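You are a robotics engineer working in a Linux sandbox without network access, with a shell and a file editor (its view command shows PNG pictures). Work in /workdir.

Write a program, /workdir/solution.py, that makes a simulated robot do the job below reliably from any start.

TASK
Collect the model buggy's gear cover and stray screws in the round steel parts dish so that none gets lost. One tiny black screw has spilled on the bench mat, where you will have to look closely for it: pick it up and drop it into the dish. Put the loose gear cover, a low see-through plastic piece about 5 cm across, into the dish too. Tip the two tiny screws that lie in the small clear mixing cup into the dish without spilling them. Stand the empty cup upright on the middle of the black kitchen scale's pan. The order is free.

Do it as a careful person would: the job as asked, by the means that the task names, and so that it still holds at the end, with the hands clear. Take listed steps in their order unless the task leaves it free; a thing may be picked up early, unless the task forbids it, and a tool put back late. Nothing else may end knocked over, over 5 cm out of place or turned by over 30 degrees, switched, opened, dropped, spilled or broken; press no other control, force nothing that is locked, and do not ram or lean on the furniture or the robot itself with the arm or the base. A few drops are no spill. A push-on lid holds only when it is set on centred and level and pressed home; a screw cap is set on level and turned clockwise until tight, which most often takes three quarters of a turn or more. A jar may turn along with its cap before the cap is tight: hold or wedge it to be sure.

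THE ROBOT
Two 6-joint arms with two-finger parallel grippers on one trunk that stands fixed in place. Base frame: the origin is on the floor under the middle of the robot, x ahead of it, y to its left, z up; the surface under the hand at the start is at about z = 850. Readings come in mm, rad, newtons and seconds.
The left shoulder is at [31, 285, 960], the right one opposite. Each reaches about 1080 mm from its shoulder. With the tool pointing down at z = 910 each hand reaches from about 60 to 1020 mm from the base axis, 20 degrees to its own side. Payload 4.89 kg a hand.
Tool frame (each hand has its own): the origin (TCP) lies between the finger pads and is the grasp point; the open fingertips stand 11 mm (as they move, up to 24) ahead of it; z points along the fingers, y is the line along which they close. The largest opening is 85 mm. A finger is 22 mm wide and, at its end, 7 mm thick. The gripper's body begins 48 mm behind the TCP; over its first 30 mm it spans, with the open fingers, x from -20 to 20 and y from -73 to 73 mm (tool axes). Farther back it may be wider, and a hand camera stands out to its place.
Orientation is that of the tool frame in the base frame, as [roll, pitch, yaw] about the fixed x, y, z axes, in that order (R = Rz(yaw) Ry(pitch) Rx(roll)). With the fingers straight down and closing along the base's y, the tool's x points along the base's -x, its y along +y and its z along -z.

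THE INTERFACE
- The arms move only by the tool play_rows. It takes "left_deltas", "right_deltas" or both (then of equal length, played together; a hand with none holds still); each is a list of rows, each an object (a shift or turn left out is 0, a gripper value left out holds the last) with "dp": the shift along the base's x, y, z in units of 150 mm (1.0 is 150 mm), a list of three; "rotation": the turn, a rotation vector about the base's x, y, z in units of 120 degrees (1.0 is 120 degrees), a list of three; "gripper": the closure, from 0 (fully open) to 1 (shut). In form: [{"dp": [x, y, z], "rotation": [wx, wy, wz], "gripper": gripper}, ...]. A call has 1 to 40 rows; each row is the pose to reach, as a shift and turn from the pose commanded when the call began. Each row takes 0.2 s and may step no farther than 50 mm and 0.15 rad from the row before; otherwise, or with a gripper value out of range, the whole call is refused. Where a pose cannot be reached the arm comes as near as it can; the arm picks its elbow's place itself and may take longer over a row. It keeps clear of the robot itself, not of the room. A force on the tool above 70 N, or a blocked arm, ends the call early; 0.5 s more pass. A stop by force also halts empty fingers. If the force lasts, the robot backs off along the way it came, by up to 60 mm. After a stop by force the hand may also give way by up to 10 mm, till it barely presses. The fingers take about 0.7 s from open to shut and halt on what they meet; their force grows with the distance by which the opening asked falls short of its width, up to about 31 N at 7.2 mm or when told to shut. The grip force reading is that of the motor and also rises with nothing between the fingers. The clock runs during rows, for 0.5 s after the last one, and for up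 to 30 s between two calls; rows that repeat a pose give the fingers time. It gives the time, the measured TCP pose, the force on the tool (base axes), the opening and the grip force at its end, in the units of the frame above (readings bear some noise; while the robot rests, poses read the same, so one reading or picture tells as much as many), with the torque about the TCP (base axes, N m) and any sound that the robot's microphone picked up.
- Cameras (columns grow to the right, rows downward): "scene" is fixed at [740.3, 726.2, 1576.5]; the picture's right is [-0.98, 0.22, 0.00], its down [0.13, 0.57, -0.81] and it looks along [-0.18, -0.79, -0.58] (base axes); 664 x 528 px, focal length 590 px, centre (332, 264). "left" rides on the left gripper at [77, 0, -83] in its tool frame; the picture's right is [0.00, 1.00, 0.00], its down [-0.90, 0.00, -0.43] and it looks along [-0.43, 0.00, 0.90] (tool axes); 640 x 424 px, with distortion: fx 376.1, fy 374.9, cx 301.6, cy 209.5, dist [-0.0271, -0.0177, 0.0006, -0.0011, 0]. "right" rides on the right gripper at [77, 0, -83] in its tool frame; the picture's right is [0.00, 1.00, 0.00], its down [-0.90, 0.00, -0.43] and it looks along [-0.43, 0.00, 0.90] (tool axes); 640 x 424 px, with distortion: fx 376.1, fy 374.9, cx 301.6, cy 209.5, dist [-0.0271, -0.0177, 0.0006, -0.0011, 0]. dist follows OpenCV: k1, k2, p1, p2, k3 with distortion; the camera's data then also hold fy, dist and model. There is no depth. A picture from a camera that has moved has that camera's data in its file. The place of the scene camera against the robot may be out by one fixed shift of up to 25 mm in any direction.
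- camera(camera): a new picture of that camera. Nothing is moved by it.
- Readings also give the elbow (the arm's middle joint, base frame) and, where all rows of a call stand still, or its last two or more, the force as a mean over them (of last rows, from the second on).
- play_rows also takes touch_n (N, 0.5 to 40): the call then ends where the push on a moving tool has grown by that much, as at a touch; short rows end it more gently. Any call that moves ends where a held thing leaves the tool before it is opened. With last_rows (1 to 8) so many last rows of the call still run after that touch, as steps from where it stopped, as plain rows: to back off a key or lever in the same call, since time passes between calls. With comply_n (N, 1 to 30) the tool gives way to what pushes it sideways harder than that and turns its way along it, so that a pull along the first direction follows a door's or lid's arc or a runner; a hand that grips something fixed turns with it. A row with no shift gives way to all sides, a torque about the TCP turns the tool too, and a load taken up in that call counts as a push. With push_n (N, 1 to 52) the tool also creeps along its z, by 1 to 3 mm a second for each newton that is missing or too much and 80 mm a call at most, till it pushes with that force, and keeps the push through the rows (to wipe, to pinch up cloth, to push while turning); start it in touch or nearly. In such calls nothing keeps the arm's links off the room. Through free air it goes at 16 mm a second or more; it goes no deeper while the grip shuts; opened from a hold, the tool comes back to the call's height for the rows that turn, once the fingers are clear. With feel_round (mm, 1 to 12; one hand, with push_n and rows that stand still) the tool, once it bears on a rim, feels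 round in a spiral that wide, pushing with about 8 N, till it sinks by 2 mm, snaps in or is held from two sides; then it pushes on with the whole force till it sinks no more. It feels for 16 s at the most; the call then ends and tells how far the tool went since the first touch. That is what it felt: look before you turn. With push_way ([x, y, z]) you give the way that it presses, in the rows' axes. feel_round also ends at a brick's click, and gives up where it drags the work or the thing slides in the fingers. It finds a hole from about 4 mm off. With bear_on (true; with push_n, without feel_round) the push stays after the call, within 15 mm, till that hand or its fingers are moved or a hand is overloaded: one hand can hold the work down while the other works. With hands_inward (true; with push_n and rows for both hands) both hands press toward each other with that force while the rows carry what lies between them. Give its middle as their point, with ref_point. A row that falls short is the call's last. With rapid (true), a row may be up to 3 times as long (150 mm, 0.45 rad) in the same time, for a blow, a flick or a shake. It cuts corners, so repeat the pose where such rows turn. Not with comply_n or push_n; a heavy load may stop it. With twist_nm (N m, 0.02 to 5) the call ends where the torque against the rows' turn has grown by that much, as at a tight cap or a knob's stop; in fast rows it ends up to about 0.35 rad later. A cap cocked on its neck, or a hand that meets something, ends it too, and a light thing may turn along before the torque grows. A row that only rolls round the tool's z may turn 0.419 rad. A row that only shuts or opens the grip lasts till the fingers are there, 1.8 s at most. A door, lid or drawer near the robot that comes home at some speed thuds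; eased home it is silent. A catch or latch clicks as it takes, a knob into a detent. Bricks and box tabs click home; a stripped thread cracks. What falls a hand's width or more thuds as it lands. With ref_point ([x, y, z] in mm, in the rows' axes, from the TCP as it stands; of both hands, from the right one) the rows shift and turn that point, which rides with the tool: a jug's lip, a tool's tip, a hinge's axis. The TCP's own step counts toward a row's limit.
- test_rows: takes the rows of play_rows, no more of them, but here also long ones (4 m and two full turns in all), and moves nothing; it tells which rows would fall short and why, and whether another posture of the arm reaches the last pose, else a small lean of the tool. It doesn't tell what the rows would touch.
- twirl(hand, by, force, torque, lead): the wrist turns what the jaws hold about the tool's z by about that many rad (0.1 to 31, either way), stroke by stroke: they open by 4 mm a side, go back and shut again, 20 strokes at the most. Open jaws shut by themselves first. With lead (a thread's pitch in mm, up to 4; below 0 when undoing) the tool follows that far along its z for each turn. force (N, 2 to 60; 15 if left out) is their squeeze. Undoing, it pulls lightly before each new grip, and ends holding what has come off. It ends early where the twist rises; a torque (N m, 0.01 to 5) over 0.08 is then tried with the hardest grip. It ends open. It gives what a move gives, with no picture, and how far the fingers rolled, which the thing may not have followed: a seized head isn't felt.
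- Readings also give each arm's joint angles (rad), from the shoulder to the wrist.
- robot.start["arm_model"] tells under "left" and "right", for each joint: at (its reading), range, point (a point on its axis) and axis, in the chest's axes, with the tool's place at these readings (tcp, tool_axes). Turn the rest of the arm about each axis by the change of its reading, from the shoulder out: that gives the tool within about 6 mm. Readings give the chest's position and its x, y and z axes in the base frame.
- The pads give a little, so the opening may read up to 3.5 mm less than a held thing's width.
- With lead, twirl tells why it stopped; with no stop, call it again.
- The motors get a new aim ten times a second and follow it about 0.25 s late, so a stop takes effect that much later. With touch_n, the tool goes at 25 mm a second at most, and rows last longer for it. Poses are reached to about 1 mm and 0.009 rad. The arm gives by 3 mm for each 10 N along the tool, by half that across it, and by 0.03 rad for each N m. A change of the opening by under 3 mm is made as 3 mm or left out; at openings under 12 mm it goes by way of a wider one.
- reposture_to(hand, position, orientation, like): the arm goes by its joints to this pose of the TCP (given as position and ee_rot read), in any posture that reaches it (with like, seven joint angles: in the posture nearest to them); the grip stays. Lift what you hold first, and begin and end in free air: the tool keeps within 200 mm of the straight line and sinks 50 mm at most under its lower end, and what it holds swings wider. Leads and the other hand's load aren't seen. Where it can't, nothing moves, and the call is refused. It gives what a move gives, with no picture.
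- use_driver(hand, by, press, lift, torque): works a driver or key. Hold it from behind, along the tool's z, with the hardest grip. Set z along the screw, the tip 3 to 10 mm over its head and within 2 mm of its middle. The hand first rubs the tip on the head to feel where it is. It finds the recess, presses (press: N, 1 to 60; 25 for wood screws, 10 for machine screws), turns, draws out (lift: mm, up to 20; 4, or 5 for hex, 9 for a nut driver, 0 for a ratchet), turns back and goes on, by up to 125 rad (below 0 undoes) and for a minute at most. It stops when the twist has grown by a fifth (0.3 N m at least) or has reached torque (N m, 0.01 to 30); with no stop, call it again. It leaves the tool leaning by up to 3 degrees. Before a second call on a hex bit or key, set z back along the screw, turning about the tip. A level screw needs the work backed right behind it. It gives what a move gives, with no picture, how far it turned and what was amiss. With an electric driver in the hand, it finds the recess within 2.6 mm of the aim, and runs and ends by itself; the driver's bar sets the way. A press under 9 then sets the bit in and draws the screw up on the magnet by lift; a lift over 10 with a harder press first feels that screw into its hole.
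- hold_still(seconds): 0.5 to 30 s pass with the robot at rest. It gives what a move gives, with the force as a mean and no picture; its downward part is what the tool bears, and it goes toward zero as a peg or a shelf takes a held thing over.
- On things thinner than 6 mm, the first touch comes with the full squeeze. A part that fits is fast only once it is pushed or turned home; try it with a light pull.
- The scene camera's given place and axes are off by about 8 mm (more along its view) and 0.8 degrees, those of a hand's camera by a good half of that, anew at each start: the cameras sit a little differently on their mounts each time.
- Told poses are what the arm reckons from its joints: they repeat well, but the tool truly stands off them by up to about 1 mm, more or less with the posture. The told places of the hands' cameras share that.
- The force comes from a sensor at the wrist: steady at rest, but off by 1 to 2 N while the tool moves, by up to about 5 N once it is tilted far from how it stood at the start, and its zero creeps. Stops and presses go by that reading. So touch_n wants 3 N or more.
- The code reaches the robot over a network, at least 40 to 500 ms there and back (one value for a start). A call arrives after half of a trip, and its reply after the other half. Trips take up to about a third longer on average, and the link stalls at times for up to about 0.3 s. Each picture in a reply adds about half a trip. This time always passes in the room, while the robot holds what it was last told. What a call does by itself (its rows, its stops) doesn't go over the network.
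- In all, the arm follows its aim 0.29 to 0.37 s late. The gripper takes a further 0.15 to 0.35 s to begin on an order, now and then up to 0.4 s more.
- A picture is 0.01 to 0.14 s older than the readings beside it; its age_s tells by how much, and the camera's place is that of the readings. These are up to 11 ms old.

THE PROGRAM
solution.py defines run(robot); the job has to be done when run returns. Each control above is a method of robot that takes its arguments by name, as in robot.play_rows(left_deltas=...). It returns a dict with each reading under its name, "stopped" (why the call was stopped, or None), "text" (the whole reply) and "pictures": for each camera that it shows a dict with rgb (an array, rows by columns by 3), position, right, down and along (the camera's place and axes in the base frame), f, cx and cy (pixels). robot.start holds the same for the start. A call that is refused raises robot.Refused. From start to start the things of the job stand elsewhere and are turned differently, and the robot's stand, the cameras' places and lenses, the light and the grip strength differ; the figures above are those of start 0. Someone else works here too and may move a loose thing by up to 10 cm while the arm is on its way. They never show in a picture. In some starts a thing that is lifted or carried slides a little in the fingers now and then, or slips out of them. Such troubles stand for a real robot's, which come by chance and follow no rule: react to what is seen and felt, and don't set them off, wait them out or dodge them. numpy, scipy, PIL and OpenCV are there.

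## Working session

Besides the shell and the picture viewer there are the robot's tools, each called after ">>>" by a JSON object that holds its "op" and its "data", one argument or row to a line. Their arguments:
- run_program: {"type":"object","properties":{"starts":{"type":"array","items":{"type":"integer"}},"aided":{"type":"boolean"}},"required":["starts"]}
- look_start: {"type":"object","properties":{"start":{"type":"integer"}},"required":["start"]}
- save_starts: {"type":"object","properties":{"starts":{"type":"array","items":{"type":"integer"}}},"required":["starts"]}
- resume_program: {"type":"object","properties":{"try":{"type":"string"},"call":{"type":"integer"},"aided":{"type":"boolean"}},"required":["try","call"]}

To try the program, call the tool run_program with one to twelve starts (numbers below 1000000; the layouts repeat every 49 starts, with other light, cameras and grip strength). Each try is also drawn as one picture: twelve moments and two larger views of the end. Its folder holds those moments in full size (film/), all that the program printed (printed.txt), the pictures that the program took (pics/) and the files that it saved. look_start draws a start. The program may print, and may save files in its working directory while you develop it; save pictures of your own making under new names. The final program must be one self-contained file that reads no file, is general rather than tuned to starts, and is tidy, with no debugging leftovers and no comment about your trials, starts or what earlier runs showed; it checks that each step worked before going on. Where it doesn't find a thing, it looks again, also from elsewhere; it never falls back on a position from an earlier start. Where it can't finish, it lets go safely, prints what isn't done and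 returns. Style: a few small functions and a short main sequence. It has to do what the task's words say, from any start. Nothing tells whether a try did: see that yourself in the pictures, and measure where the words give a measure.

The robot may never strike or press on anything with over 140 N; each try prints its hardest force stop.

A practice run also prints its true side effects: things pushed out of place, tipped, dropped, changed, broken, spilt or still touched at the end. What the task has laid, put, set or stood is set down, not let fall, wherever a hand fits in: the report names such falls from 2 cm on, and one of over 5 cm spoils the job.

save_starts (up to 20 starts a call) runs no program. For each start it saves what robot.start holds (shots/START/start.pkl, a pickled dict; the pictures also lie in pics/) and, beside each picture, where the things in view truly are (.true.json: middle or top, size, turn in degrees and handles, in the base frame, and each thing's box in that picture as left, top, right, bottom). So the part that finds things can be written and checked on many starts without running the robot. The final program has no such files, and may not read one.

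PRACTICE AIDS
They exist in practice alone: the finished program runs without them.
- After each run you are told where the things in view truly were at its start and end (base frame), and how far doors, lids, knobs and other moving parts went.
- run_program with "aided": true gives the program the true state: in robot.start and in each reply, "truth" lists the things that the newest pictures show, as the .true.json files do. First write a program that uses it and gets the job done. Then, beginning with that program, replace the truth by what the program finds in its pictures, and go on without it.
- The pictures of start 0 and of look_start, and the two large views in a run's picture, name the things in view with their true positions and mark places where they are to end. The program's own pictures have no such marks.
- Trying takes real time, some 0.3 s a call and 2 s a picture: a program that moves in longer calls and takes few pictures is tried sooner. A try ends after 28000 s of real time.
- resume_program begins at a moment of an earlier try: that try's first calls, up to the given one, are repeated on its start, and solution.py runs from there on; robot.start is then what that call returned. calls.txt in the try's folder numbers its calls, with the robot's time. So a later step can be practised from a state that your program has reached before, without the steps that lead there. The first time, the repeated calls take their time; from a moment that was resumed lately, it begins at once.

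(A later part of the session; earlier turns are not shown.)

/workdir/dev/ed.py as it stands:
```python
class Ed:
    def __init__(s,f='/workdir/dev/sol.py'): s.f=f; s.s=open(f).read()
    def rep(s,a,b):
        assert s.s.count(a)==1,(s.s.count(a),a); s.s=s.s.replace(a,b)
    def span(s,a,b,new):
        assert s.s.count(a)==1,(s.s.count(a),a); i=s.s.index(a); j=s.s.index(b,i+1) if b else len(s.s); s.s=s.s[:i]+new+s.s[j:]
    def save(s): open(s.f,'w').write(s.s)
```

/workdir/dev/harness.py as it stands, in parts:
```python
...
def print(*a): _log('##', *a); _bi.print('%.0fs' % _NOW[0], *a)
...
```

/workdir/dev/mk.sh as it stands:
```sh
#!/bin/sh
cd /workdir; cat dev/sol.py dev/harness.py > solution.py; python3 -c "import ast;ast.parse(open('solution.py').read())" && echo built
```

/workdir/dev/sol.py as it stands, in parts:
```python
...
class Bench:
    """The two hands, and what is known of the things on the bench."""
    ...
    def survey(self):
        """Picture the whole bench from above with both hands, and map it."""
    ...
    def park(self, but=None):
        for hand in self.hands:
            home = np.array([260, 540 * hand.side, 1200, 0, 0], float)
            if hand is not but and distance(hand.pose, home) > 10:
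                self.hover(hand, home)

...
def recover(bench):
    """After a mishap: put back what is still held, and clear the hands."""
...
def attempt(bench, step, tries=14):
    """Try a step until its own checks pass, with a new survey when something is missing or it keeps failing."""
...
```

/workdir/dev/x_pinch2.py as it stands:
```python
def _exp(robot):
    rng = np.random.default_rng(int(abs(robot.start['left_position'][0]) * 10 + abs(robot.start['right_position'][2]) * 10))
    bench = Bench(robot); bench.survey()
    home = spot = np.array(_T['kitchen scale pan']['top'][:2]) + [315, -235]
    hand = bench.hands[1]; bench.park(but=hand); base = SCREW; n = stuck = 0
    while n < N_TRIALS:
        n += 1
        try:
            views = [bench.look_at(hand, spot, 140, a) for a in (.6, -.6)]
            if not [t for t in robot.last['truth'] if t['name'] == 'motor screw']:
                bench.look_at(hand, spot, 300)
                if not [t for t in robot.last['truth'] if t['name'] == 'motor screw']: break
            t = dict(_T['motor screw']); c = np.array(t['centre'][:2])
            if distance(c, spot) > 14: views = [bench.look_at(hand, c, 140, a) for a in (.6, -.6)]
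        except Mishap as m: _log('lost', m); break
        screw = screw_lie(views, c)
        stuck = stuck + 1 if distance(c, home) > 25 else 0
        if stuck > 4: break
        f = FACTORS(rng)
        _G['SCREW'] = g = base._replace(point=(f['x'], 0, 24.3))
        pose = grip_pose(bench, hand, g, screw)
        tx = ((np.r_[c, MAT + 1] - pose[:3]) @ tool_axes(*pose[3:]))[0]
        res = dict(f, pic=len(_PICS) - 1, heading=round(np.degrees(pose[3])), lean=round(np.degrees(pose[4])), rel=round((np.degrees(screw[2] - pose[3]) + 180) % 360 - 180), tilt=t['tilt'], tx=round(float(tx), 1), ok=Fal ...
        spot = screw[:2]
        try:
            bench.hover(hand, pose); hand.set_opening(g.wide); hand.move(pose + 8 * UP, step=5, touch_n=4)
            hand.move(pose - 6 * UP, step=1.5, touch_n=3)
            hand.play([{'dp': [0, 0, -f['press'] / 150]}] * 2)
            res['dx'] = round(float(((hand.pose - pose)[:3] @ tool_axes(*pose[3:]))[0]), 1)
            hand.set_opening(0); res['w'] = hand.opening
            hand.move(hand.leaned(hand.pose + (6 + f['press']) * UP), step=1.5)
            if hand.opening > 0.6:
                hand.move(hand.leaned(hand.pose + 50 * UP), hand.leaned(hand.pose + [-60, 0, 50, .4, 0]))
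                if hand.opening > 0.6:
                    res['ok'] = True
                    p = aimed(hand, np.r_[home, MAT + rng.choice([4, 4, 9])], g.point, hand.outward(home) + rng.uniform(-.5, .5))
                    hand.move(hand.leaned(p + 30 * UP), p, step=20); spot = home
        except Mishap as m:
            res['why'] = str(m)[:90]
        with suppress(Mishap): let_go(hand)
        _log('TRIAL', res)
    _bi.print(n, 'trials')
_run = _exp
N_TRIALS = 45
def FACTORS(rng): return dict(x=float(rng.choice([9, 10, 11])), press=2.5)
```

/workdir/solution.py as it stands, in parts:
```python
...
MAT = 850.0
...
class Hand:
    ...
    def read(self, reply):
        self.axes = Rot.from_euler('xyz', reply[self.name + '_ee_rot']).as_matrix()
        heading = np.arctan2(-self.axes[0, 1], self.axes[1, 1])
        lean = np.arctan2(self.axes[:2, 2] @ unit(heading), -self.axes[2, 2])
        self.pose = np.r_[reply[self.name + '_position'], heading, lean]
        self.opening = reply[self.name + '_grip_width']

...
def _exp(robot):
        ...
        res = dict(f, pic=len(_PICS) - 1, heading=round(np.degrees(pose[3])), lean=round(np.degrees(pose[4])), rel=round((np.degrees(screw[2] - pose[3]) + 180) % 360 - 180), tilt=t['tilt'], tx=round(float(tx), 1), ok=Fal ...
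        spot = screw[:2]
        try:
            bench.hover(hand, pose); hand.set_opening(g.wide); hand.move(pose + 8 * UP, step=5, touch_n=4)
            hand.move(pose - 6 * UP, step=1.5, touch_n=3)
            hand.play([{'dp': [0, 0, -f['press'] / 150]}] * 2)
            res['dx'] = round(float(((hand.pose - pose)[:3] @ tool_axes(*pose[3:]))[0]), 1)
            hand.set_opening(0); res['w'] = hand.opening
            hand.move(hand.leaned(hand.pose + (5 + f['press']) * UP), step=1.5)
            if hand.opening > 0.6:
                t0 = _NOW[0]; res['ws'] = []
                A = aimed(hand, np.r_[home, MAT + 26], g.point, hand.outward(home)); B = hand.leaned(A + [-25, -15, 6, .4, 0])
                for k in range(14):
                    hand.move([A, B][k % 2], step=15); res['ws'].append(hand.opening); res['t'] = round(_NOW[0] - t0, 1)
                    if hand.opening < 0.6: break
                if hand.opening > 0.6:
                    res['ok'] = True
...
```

```bash
cd /workdir; cat > dev/p3.py <<'E'
import sys,glob,re,numpy as np
for f in sorted(glob.glob(f'/workdir/runs/{sys.argv[1]}_*/log.txt')):
    print(f)
    for l in open(f):
        if 'TRIAL' in l:
            r=eval(l.split('TRIAL')[1]); ws=r.get('ws',[])
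            print(' x',r['x'],'tx',r['tx'],'lean',r['lean'],'rel',r['rel'],'tilt',r['tilt'],'w',r['w'],'OK' if r['ok'] else 'FAIL',r.get('t'),ws[:1],ws[-1:],r.get('why','')[-40:])
E
python3 dev/p3.py 039
```

```text
/workdir/runs/039_start52/log.txt
 x 9.7 tx 6.5 lean 13 rel 4 tilt 74 w 4.4 FAIL 3.0 [4.4] [4.4]  the tool; the commanded pose is now the
 x 8.0 tx 8.2 lean 21 rel 173 tilt 74 w 0.0 FAIL None [] []  the tool; the commanded pose is now the
 x 9.7 tx 10.2 lean 26 rel 174 tilt 74 w 4.8 OK 25.1 [4.8] [4.4] 
 x 8.0 tx 7.4 lean 14 rel -176 tilt 74 w 0.0 FAIL None [] []  the tool; the commanded pose is now the
 x 9.7 tx 9.2 lean 14 rel -176 tilt 74 w None FAIL None [] []  the tool; the commanded pose is now the
 x 9.7 tx 8.4 lean 14 rel -176 tilt 74 w 4.4 OK 24.0 [4.4] [4.4] 
 x 9.7 tx 8.4 lean 14 rel -176 tilt 74 w 0.0 FAIL None [] []  the tool; the commanded pose is now the
 x 9.7 tx 9.0 lean 14 rel -176 tilt 74 w 0.0 FAIL None [] []  the tool; the commanded pose is now the
 x 9.7 tx 7.6 lean 15 rel -86 tilt 74 w 0.0 FAIL None [] []  the tool; the commanded pose is now the
 x 9.7 tx 7.2 lean 14 rel 4 tilt 74 w 3.6 FAIL None [] []  the tool; the commanded pose is now the
 x 9.7 tx 8.3 lean 16 rel -6 tilt 74 w 4.4 OK 26.2 [4.4] [4.4] 
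 x 8.0 tx 5.9 lean 14 rel -96 tilt 74 w 0.0 FAIL None [] [] 
 x 9.7 tx 7.8 lean 15 rel -86 tilt 74 w 0.0 FAIL None [] []  the tool; the commanded pose is now the
 x 9.7 tx 8.0 lean 15 rel -86 tilt 74 w 6.1 FAIL 1.6 [6.1] [6.1]  the tool; the commanded pose is now the
 x 9.7 tx 7.2 lean 22 rel 4 tilt 180 w 0.0 FAIL None [] []  the tool; the commanded pose is now the
 x 8.0 tx 5.8 lean 27 rel 4 tilt 180 w 0.0 FAIL None [] []  the tool; the commanded pose is now the
 x 9.7 tx 8.8 lean 30 rel -175 tilt 74 w 0.0 FAIL None [] []  the tool; the commanded pose is now the
 x 8.0 tx 6.0 lean 22 rel 95 tilt 74 w 0.0 FAIL None [] []  the tool; the commanded pose is now the
/workdir/runs/039_start84/log.txt
 x 9.7 tx 6.7 lean 5 rel -1 tilt 74 w 4.7 OK 22.9 [4.7] [4.7] 
 x 9.7 tx 8.8 lean 7 rel -1 tilt 74 w 4.7 OK 23.4 [4.7] [4.7] 
 x 9.7 tx 9.1 lean 7 rel -1 tilt 74 w 4.7 FAIL 7.3 [4.7] [4.4]  the tool; the commanded pose is now the
 x 9.7 tx 8.4 lean 6 rel -90 tilt 180 w 2.3 FAIL 6.2 [2.3] [2.3]  the tool; the commanded pose is now the
 x 9.7 tx 0.9 lean 0 rel 179 tilt 74 w 4.4 OK 24.9 [4.4] [4.4] 
 x 9.7 tx 7.1 lean 9 rel 0 tilt 180 w 3.1 OK 23.4 [3.1] [2.3] 
 x 9.7 tx 8.6 lean 6 rel -91 tilt 180 w 2.3 OK 22.4 [2.3] [2.3] 
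 x 9.7 tx 8.8 lean 8 rel 179 tilt 180 w 2.3 OK 23.8 [2.3] [2.3] 
 x 9.7 tx 8.9 lean 6 rel 179 tilt 180 w 0.0 FAIL None [] [] 
 x 9.7 tx 6.8 lean 5 rel 0 tilt 180 w 2.3 OK 23.7 [2.3] [2.3] 
 x 8.0 tx 4.9 lean 13 rel 0 tilt 180 w 2.3 OK 24.1 [2.3] [2.3] 
 x 8.0 tx 5.9 lean 6 rel -1 tilt 180 w 2.3 FAIL 8.4 [2.3] [2.3]  the tool; the commanded pose is now the
 x 9.7 tx 11.2 lean 8 rel 179 tilt 74 w 4.4 FAIL 9.1 [4.4] [4.4]  the tool; the commanded pose is now the
 x 9.7 tx 7.6 lean 3 rel 180 tilt 180 w 2.3 OK 24.0 [2.3] [2.3] 
 x 9.7 tx 6.7 lean 13 rel 0 tilt 180 w 2.3 OK 24.2 [2.9] [2.3] 
 x 9.7 tx 10.2 lean 13 rel -1 tilt 180 w 2.3 OK 24.3 [2.3] [2.3] 
 x 9.7 tx 7.9 lean 6 rel 179 tilt 180 w 2.3 OK 23.2 [2.3] [2.3] 
 x 8.0 tx 6.7 lean 5 rel 179 tilt 180 w 3.6 OK 22.4 [3.6] [3.6] 
 x 9.7 tx 9.3 lean 5 rel 179 tilt 74 w 4.4 FAIL 5.1 [4.4] [4.4]  the tool; the commanded pose is now the
 x 9.7 tx 8.5 lean 3 rel -179 tilt 74 w 4.4 OK 23.5 [4.4] [4.4] 
 x 8.0 tx 7.1 lean 11 rel 179 tilt 180 w 2.3 FAIL 19.1 [2.3] [2.3]  the tool; the commanded pose is now the
 x 9.7 tx 9.6 lean 15 rel 0 tilt 180 w 3.1 OK 24.3 [3.1] [2.3] 
```

```bash
cd /workdir; sed -n 8,60p runs/039_start52/log.txt | cut -c1-230; grep -h mount runs/039_start*/log.txt
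```

```text
  97.7 p26 grip 18 18.1
 101.4 p26 touch [924.   5. 871.  36.  13.] [924.   5. 875.  36.  13.]
 104.8 p26 grip 0 4.4
 106.8 p26 short [924.   5. 882.  36.  14.] [924.   5. 880.  36.  14.]
 111.5 p26 STOP stopped in row 5 (right hand): the held thing left the tool; the commanded pose is now the measured one [259.5, 539.6, 1199.6] [925.2, 6.6, 901.5]
 113.4 p26 grip 16.0 16.0
 117.5 p26 TRIAL {'x': 9.7, 'press': 2, 'pic': 25, 'heading': 36, 'lean': 13, 'rel': 4, 'tilt': 74, 'tx': 6.5, 'ok': False, 'w': 4.4, 'sweep': 0, 'moved': 0, 'dx': 0.5, 'ws': [4.4, 4.4], 't': 3.0, 'why': 'stopped in row 5 (right h
 135.0 p30 grip pose screw right [930.  16. 877. -13.  21.] turn -40 [0, 0, 0, -4]
 141.2 p30 grip 18 18.1
 144.9 p30 touch [930.  16. 871. -13.  21.] [931.  17. 876. -14.  21.]
 148.2 p30 grip 0 0.0
 149.7 p30 STOP stopped in row 6 (right hand): the held thing left the tool; the commanded pose is now the measured one [259.5, 539.5, 1199.7] [930.6, 16.7, 879.8]
 151.6 p30 grip 16.0 16.0
 155.7 p30 TRIAL {'x': 8.0, 'press': 2, 'pic': 29, 'heading': -13, 'lean': 21, 'rel': 173, 'tilt': 74, 'tx': 8.2, 'ok': False, 'w': 0.0, 'sweep': 0, 'moved': 16, 'dx': 0.3, 'why': 'stopped in row 6 (right hand): the held thing lef
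 165.0 p32 grip pose screw right [931.  15. 877. -24.  26.] turn -50 [1, 1, 1, -7]
 171.1 p32 grip 18 18.1
 174.8 p32 touch [931.  15. 871. -24.  26.] [932.  15. 876. -23.  26.]
 178.5 p32 grip 0 4.8
 210.0 p32 grip 20.4 19.9
 214.1 p32 TRIAL {'x': 9.7, 'press': 2, 'pic': 31, 'heading': -24, 'lean': 26, 'rel': 174, 'tilt': 74, 'tx': 10.2, 'ok': True, 'w': 4.8, 'sweep': 0, 'moved': 15, 'dx': 0.2, 'ws': [4.8, 4.8, 4.8, 4.8, 4.8, 4.8, 4.8, 4.4, 4.4, 4.4, 
 222.6 p34 grip pose screw right [924.   4. 877.   6.  14.] turn -20 [0, 0, 0, -6]
 228.7 p34 grip 18 17.7
 232.2 p34 touch [924.   4. 871.   6.  14.] [924.   5. 875.   6.  14.]
 235.5 p34 grip 0 0.0
 237.3 p34 STOP stopped in row 6 (right hand): the held thing left the tool; the commanded pose is now the measured one [259.5, 539.6, 1199.7] [923.8, 4.3, 879.9]
 239.2 p34 grip 16.0 16.0
 243.5 p34 TRIAL {'x': 8.0, 'press': 2, 'pic': 33, 'heading': 6, 'lean': 14, 'rel': -176, 'tilt': 74, 'tx': 7.4, 'ok': False, 'w': 0.0, 'sweep': 0, 'moved': 0, 'dx': 0.4, 'why': 'stopped in row 6 (right hand): the held thing left 
 252.2 p36 grip pose screw right [926.   4. 877.   6.  14.] turn -20 [1, 1, 1, -6]
 258.2 p36 grip 18 17.7
 262.0 p36 touch [926.   4. 871.   6.  14.] [926.   4. 876.   6.  14.]
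 265.0 p36 STOP stopped in row 3 (right hand): the held thing left the tool; the commanded pose is now the measured one [259.4, 539.5, 1199.7] [925.6, 3.8, 878.4]
 266.9 p36 grip 16.0 16.0
 271.0 p36 TRIAL {'x': 9.7, 'press': 2, 'pic': 35, 'heading': 6, 'lean': 14, 'rel': -176, 'tilt': 74, 'tx': 9.2, 'ok': False, 'w': None, 'sweep': 0, 'moved': 0, 'dx': 0.6, 'why': 'stopped in row 3 (right hand): the held thing left
 280.0 p38 grip pose screw right [925.   9. 877.  26.  14.] turn 0 [1, 1, -6, -9]
 286.7 p38 grip 18 18.4
 290.6 p38 touch [925.   9. 871.  26.  14.] [925.   9. 875.  26.  13.]
 293.7 p38 grip 0 4.4
 295.6 p38 short [925.   9. 882.  26.  15.] [926.   9. 880.  26.  15.]
 323.4 p38 grip 20.4 19.9
 327.7 p38 TRIAL {'x': 9.7, 'press': 2, 'pic': 37, 'heading': 26, 'lean': 14, 'rel': -176, 'tilt': 74, 'tx': 8.4, 'ok': True, 'w': 4.4, 'sweep': 0, 'moved': 3, 'dx': 0.3, 'ws': [4.4, 4.4, 4.4, 4.4, 4.4, 4.4, 4.4, 4.4, 4.4, 4.4, 4.
 335.9 p40 grip pose screw right [926.   8. 877.  26.  14.] turn 0 [1, 1, -6, -9]
 342.6 p40 grip 18 18.1
 346.5 p40 touch [926.   8. 871.  26.  14.] [926.   7. 875.  26.  14.]
 349.8 p40 grip 0 0.0
 351.6 p40 STOP stopped in row 6 (right hand): the held thing left the tool; the commanded pose is now the measured one [259.4, 539.5, 1199.7] [926.2, 7.7, 880.2]
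 353.7 p40 grip 16.0 16.0
 357.8 p40 TRIAL {'x': 9.7, 'press': 2, 'pic': 39, 'heading': 26, 'lean': 14, 'rel': -176, 'tilt': 74, 'tx': 8.4, 'ok': False, 'w': 0.0, 'sweep': 0, 'moved': 2, 'dx': 0.6, 'why': 'stopped in row 6 (right hand): the held thing left
 365.8 p42 grip pose screw right [927.   7. 877.  16.  14.] turn -10 [1, 1, -6, -9]
 371.9 p42 grip 18 18.4
 375.7 p42 touch [927.   7. 871.  16.  14.] [926.   7. 875.  16.  14.]
 379.1 p42 grip 0 0.0
 380.7 p42 STOP stopped in row 6 (right hand): the held thing left the tool; the commanded pose is now the measured one [259.4, 539.6, 1199.7] [926.6, 7.0, 880.1]
 382.6 p42 grip 16.0 16.0
  31.5 p12 mount [ 0.7  2.   1.6  1.4  0.2 -2.8]
  62.0 p24 mount [ 0.5  0.6  1.8 -4.1  2.2 -0. ]
  28.2 p12 mount [-0.7  6.3 -1.6 -1.8  1.7  3.9]
  56.7 p24 mount [-2.1  2.3  1.2  0.1  4.2  2.5]
```

```bash
cd /workdir; python3 - <<'E'
s=open('dev/x_pinch2.py').read()
s=s.replace("N_TRIALS = 45","N_TRIALS = 36").replace("rng.choice([9, 10, 11])), press=2.5","rng.choice([9.7, 11])), press=int(rng.choice([2, 7]))").replace("(6 + f['press'])","(5 + f['press'])")
s=s.replace("if stuck > 4: break","if stuck > 7: break").replace("rng = np.random.default_rng(int(abs(robot.start['left_position'][0]) * 10 + abs(robot.start['right_position'][2]) * 10))","rng = np.random.default_rng(SEED)")
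s=s.replace("            res['dx'] =","            res['f'] = robot.last['right_contact_force'][2]; res['z'] = round(float(hand.pose[2] - pose[2]), 1); res['ty'] = round(float(((np.r_[c, MAT] - hand.pose[:3]) @ hand.axes)[1]), 1)\n            res['dx'] =")
s=s.replace("res['w'] = hand.opening\n","res['w'] = hand.opening; res['f2'] = robot.last['right_contact_force'][2]; res['g'] = robot.last['right_grip_force']; res['z2'] = round(float(hand.pose[2] - pose[2]), 1)\n")
s=s.replace("rng.choice([4, 4, 9])","4")
open('dev/x_pinch4.py','w').write(s+"SEED = 1\n")
E
cat > dev/p4.py <<'E'
import sys,glob,re,numpy as np
for f in sorted(glob.glob(f'/workdir/runs/{sys.argv[1]}_*/log.txt')):
    print(f)
    for l in open(f):
        if 'TRIAL' in l:
            r=eval(l.split('TRIAL')[1])
            print(' '.join(f'{k}={r.get(k)}' for k in 'x press tx ty lean rel tilt f z f2 z2 g w moved'.split()),'OK' if r['ok'] else 'FAIL')
E
sh dev/mk.sh; cat dev/x_pinch4.py >> solution.py
```

```text
built
```

>>> {"op": "run_program", "data": {
  "starts": [52],
  "aided": true
}}

```text
start 52: the program ran to its end; ended at 1001 s after 538 calls; force stops 1, the hardest at 70 N; side effects: none; picture: runs/040_start52/film.png
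truly, at the start (base frame, mm): steel parts dish middle [570.0, -195.0, 871.0], turned -74.0 degrees; clear gear cover middle [785.0, 60.0, 858.0], turned -132.0 degrees; mixing cup middle [692.0, 32.0, 878.0], turned 54.0 degrees; kitchen scale pan top [608.0, 240.0, 868.0], turned -90.0 degrees; kitchen scale tare button middle [504.0, 185.0, 869.0], slid to -0.0 (shut 0.0, open 2.0); kitchen scale middle [590.0, 240.0, 859.0], turned -90.0 degrees
truly, at the end (base frame, mm): motor screw middle [814.0, 65.0, 852.0], turned 41.0 degrees; steel parts dish middle [570.0, -195.0, 871.0], turned -74.0 degrees; clear gear cover middle [787.0, 65.0, 859.0], turned -132.0 degrees; mixing cup middle [692.0, 32.0, 878.0], turned 54.0 degrees; kitchen scale pan top [608.0, 240.0, 868.0], turned -90.0 degrees; pinion gear middle [892.0, 44.0, 854.0], turned 110.0 degrees; antenna tube middle [907.0, 111.0, 852.0], turned -111.0 degrees; wheel nut middle [790.0, 141.0, 877.0], turned 0.0 degrees; front axle middle [790.0, 145.0, 877.0], turned to -0.0 degrees (shut 0.0, open 360.0); ribbed front wheel middle [790.0, 150.0, 877.0], turned 0.0 degrees; cross wrench middle [865.0, -29.0, 854.0], turned -104.0 degrees; tie rod middle [805.0, 182.0, 877.0], slid to -0.0 (shut -7.0, open 7.0); front suspension arm middle [788.0, 187.0, 875.0], turned to -0.1 degrees (shut -2.0, open 11.0); wheel nut middle [967.0, 147.0, 880.0], turned 0.0 degrees; spiked rear wheel middle [967.0, 155.0, 880.0], turned 0.0 degrees; body clip middle [895.0, 208.0, 888.0], turned 92.0 degrees
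truly, parts that move: kitchen scale tare button slides from 0 (shut) to 2 (open) mm: -0 at the start, -0 to -0 on the way, -0 at the end; steering knuckle turns from -25 (shut) to 25 (open) degrees: -0 at the start, -0 to -0 on the way, -0 at the end; front suspension arm turns from -2 (shut) to 11 (open) degrees: -0.1 at the start, -0.1 to -0.1 on the way, -0.1 at the end; tie rod slides from -7 (shut) to 7 (open) mm: -0 at the start, -0 to -0 on the way, -0 at the end; servo tester switch slides from 0 (shut) to 8 (open) mm: 0 at the start, 0 to 0 on the way, 0 at the end; servo tester knob turns from -70 (shut) to 70 (open) degrees: -0 at the start, -0 to -0 on the way, -0 at the end; steering bellcrank turns from -25 (shut) to 25 (open) degrees: -0 at the start, -0 to -0 on the way, -0 at the end; front suspension arm turns from -2 (shut) to 11 (open) degrees: -0.1 at the start, -0.1 to -0.1 on the way, -0.1 at the end
27 trials
end 1000s 81 pics
```

```bash
cd /workdir; python3 dev/p4.py 040
```

```text
/workdir/runs/040_start52/log.txt
x=9.7 press=7 tx=6.7 ty=0.1 lean=13 rel=4 tilt=74 f=10.0 z=-1.6 f2=10.4 z2=-1.7 g=33.4 w=4.4 moved=0 OK
x=9.7 press=2 tx=6.7 ty=-0.0 lean=14 rel=3 tilt=74 f=3.0 z=-1.4 f2=3.4 z2=-1.4 g=33.0 w=4.4 moved=7 OK
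x=9.7 press=2 tx=7.0 ty=-0.5 lean=15 rel=4 tilt=74 f=3.0 z=-1.7 f2=3.4 z2=-1.7 g=33.3 w=4.4 moved=4 OK
x=9.7 press=7 tx=7.1 ty=-0.2 lean=14 rel=4 tilt=74 f=10.8 z=-1.5 f2=10.8 z2=-1.5 g=33.4 w=4.4 moved=3 OK
x=11.0 press=7 tx=8.2 ty=-0.1 lean=14 rel=4 tilt=74 f=9.8 z=-1.9 f2=9.7 z2=-2.0 g=33.2 w=4.8 moved=3 OK
x=11.0 press=7 tx=7.9 ty=0.7 lean=15 rel=4 tilt=74 f=10.7 z=-2.1 f2=10.3 z2=-2.1 g=33.4 w=4.4 moved=4 OK
x=11.0 press=2 tx=7.9 ty=-0.7 lean=14 rel=4 tilt=74 f=3.8 z=-1.9 f2=4.1 z2=-2.0 g=33.4 w=4.4 moved=4 OK
x=9.7 press=2 tx=7.2 ty=-0.3 lean=14 rel=4 tilt=74 f=3.4 z=-1.6 f2=4.0 z2=-1.7 g=32.9 w=4.4 moved=3 OK
x=11.0 press=2 tx=8.8 ty=0.0 lean=14 rel=4 tilt=74 f=3.4 z=-1.9 f2=4.5 z2=-1.9 g=33.2 w=4.4 moved=1 OK
x=11.0 press=2 tx=7.9 ty=-0.2 lean=14 rel=4 tilt=74 f=3.3 z=-1.9 f2=3.9 z2=-2.0 g=33.3 w=4.4 moved=3 OK
x=9.7 press=7 tx=7.4 ty=0.2 lean=14 rel=4 tilt=74 f=9.8 z=-1.5 f2=10.0 z2=-1.6 g=33.7 w=4.4 moved=3 OK
x=9.7 press=2 tx=7.0 ty=-0.8 lean=14 rel=4 tilt=74 f=3.6 z=-1.5 f2=4.7 z2=-1.1 g=33.4 w=4.4 moved=3 OK
x=11.0 press=7 tx=7.7 ty=0.2 lean=14 rel=3 tilt=74 f=10.3 z=-2.0 f2=10.6 z2=-2.0 g=33.0 w=4.8 moved=9 OK
x=9.7 press=7 tx=7.2 ty=0.0 lean=14 rel=4 tilt=74 f=10.8 z=-1.7 f2=11.3 z2=-1.7 g=33.1 w=4.4 moved=3 OK
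x=11.0 press=2 tx=8.1 ty=-0.1 lean=14 rel=4 tilt=180 f=3.7 z=-1.8 f2=4.2 z2=-1.7 g=30.7 w=2.5 moved=2 OK
x=9.7 press=7 tx=7.4 ty=-0.4 lean=15 rel=4 tilt=180 f=10.6 z=-1.5 f2=10.8 z2=-1.6 g=30.8 w=2.5 moved=4 OK
x=9.7 press=7 tx=8.2 ty=-0.0 lean=16 rel=-86 tilt=180 f=9.7 z=-1.6 f2=None z2=None g=None w=None moved=3 FAIL
x=9.7 press=7 tx=8.7 ty=-1.4 lean=18 rel=-176 tilt=180 f=11.9 z=-1.4 f2=11.7 z2=-1.6 g=30.9 w=2.5 moved=4 OK
x=11.0 press=7 tx=9.4 ty=0.1 lean=14 rel=-176 tilt=180 f=10.8 z=-1.7 f2=11.0 z2=-1.3 g=30.3 w=2.5 moved=2 OK
x=11.0 press=7 tx=-1.7 ty=2.3 lean=0 rel=-3 tilt=74 f=11.6 z=9.8 f2=13.1 z2=9.5 g=27.5 w=0.0 moved=124 FAIL
x=11.0 press=2 tx=-2.0 ty=2.6 lean=0 rel=-3 tilt=74 f=4.1 z=10.1 f2=4.4 z2=9.7 g=27.4 w=0.0 moved=124 FAIL
x=9.7 press=2 tx=-1.9 ty=2.6 lean=0 rel=-3 tilt=74 f=3.4 z=10.0 f2=3.8 z2=9.6 g=29.8 w=0.0 moved=124 FAIL
x=9.7 press=7 tx=-2.0 ty=3.1 lean=0 rel=-3 tilt=74 f=11.9 z=9.7 f2=12.7 z2=9.7 g=26.8 w=0.0 moved=124 FAIL
x=11.0 press=7 tx=-1.8 ty=1.8 lean=0 rel=-3 tilt=74 f=11.5 z=9.7 f2=12.1 z2=9.5 g=27.2 w=0.0 moved=124 FAIL
x=9.7 press=7 tx=-1.8 ty=2.4 lean=0 rel=-3 tilt=74 f=11.1 z=9.8 f2=12.0 z2=9.4 g=30.1 w=0.0 moved=124 FAIL
x=11.0 press=2 tx=-1.8 ty=1.9 lean=0 rel=-3 tilt=74 f=3.7 z=9.9 f2=3.5 z2=9.9 g=25.7 w=0.0 moved=124 FAIL
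```

```bash
cd /workdir; ls -ld --time-style=+%H:%M runs/0{26,27,35,36,37,38,39,40}_*/printed.txt | awk '{print $6,$7}' | tr '\n' ';'; uptime; ps aux --sort=-%cpu | head -4 | cut -c1-150; tail -22 runs/040_start52/log.txt | grep -v TRIAL | head -5 | cut -c1-200; grep -n -E "STOP|SOUND" runs/040_start52/log.txt | cut -c1-200
```

```text
16:29 runs/026_start20/printed.txt;16:27 runs/026_start21/printed.txt;16:29 runs/026_start22/printed.txt;16:35 runs/026_start23/printed.txt;16:38 runs/026_start24/printed.txt;16:41 runs/026_start25/printed.txt;16:27 runs/026_start26/printed.txt;16:36 runs/026_start27/printed.txt;16:36 runs/026_start28/printed.txt;16:28 runs/026_start29/printed.txt;16:52 runs/027_start30/printed.txt;16:51 runs/027_start31/printed.txt;16:53 runs/027_start32/printed.txt;16:52 runs/027_start33/printed.txt;17:39 runs/027_start34/printed.txt;17:05 runs/027_start35/printed.txt;16:51 runs/027_start36/printed.txt;17:02 runs/027_start37/printed.txt;17:04 runs/027_start38/printed.txt;20:10 runs/035_start23/printed.txt;20:33 runs/035_start34/printed.txt;20:59 runs/035_start35/printed.txt;21:11 runs/036_start52/printed.txt;21:37 runs/036_start57/printed.txt;21:11 runs/036_start72/printed.txt;21:10 runs/036_start74/printed.txt;21:13 runs/036_start83/printed.txt;21:10 runs/036_start84/printed.txt;22:11 runs/037_start52/printed.txt;22:36 runs/037_start60/printed.txt;22:34 runs/037_start62/printed.txt;22:20 runs/037_start74/printed.txt;22:52 runs/038_start52/printed.txt;23:43 runs/038_start62/printed.txt;23:36 runs/038_start74/printed.txt;00:09 runs/039_start52/printed.txt;00:31 runs/039_start84/printed.txt;01:05 runs/040_start52/printed.txt; 01:06:09 up 16:36,  0 users,  load average: 0.15, 0.06, 0.01
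USER       PID %CPU %MEM    VSZ   RSS TTY      STAT START   TIME COMMAND
root       565  0.6  0.0      0     0 ?        I    Dec26   6:22 [kdamond.0]
root         1  0.5  0.3  66420 13740 ?        S<Ll Dec26   5:09 /process_api --firecracker-init --addr 0.0.0.0:2024 --max-ws-buffer-size 32768 --bloc
 901.6 p75 grip pose screw right [811.  65. 875. -37.   0.] turn -70 [-19, -19, -19, -19]
 907.8 p75 grip 18 18.1
 909.6 p75 touch [811.  65. 883. -37.   0.] [812.  64. 885. -37.  -0.]
 910.8 p75 touch [811.  65. 869. -37.   0.] [812.  64. 885. -37.  -0.]
 914.1 p75 grip 0 0.0
111: 670.5 p58 STOP stopped in row 1 (right hand): the force on the tool passed its limit at 70 N (the readings are from after the stop); the commanded pose is now the measured one [260.2, 539.5, 1200
124: 745.5 p62 STOP stopped in row 5 (right hand): the held thing left the tool; the commanded pose is now the measured one [260.5, 539.4, 1200.5] [897.6, 6.4, 923.5]
153: 884.9 p73 STOP stopped in row 7 (right hand): the held thing left the tool; the commanded pose is now the measured one [260.3, 539.6, 1200.5] [811.3, 63.8, 887.2]
```

```bash
cd /workdir/dev; python3 - <<'E'
from ed import Ed
e=Ed()
e.span("def attempt(bench, step, tries=14):",None,'''def attempt(bench, step, tries=10):
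    """Try a step until its own checks pass, with a new survey when something is missing or it keeps failing."""
    unmapped = not bench.surveys
    for count in range(1, tries + 1):
        try:
            if unmapped:
                bench.survey()
                unmapped = False
            step(bench)
            return True
        except Mishap as mishap:
            print(f'{step.__name__}: {mishap}')
            unmapped |= isinstance(mishap, Missing) or count % 5 == 0
            recover(bench)
    return False


def run(robot):
    bench = Bench(robot)
    undone = [step for step in (collect_screw, empty_cup, check_pour, collect_cover) if not attempt(bench, step)]
    for step in dict.fromkeys(undone + [empty_cup]):  # what was in the way is gone now; the cup may have been moved
        if not attempt(bench, step):
            print(f'Not done: {step.__name__}.')
    with suppress(Mishap):
        bench.park()
''')
e.save()
E
sh mk.sh
```

```text
built
```

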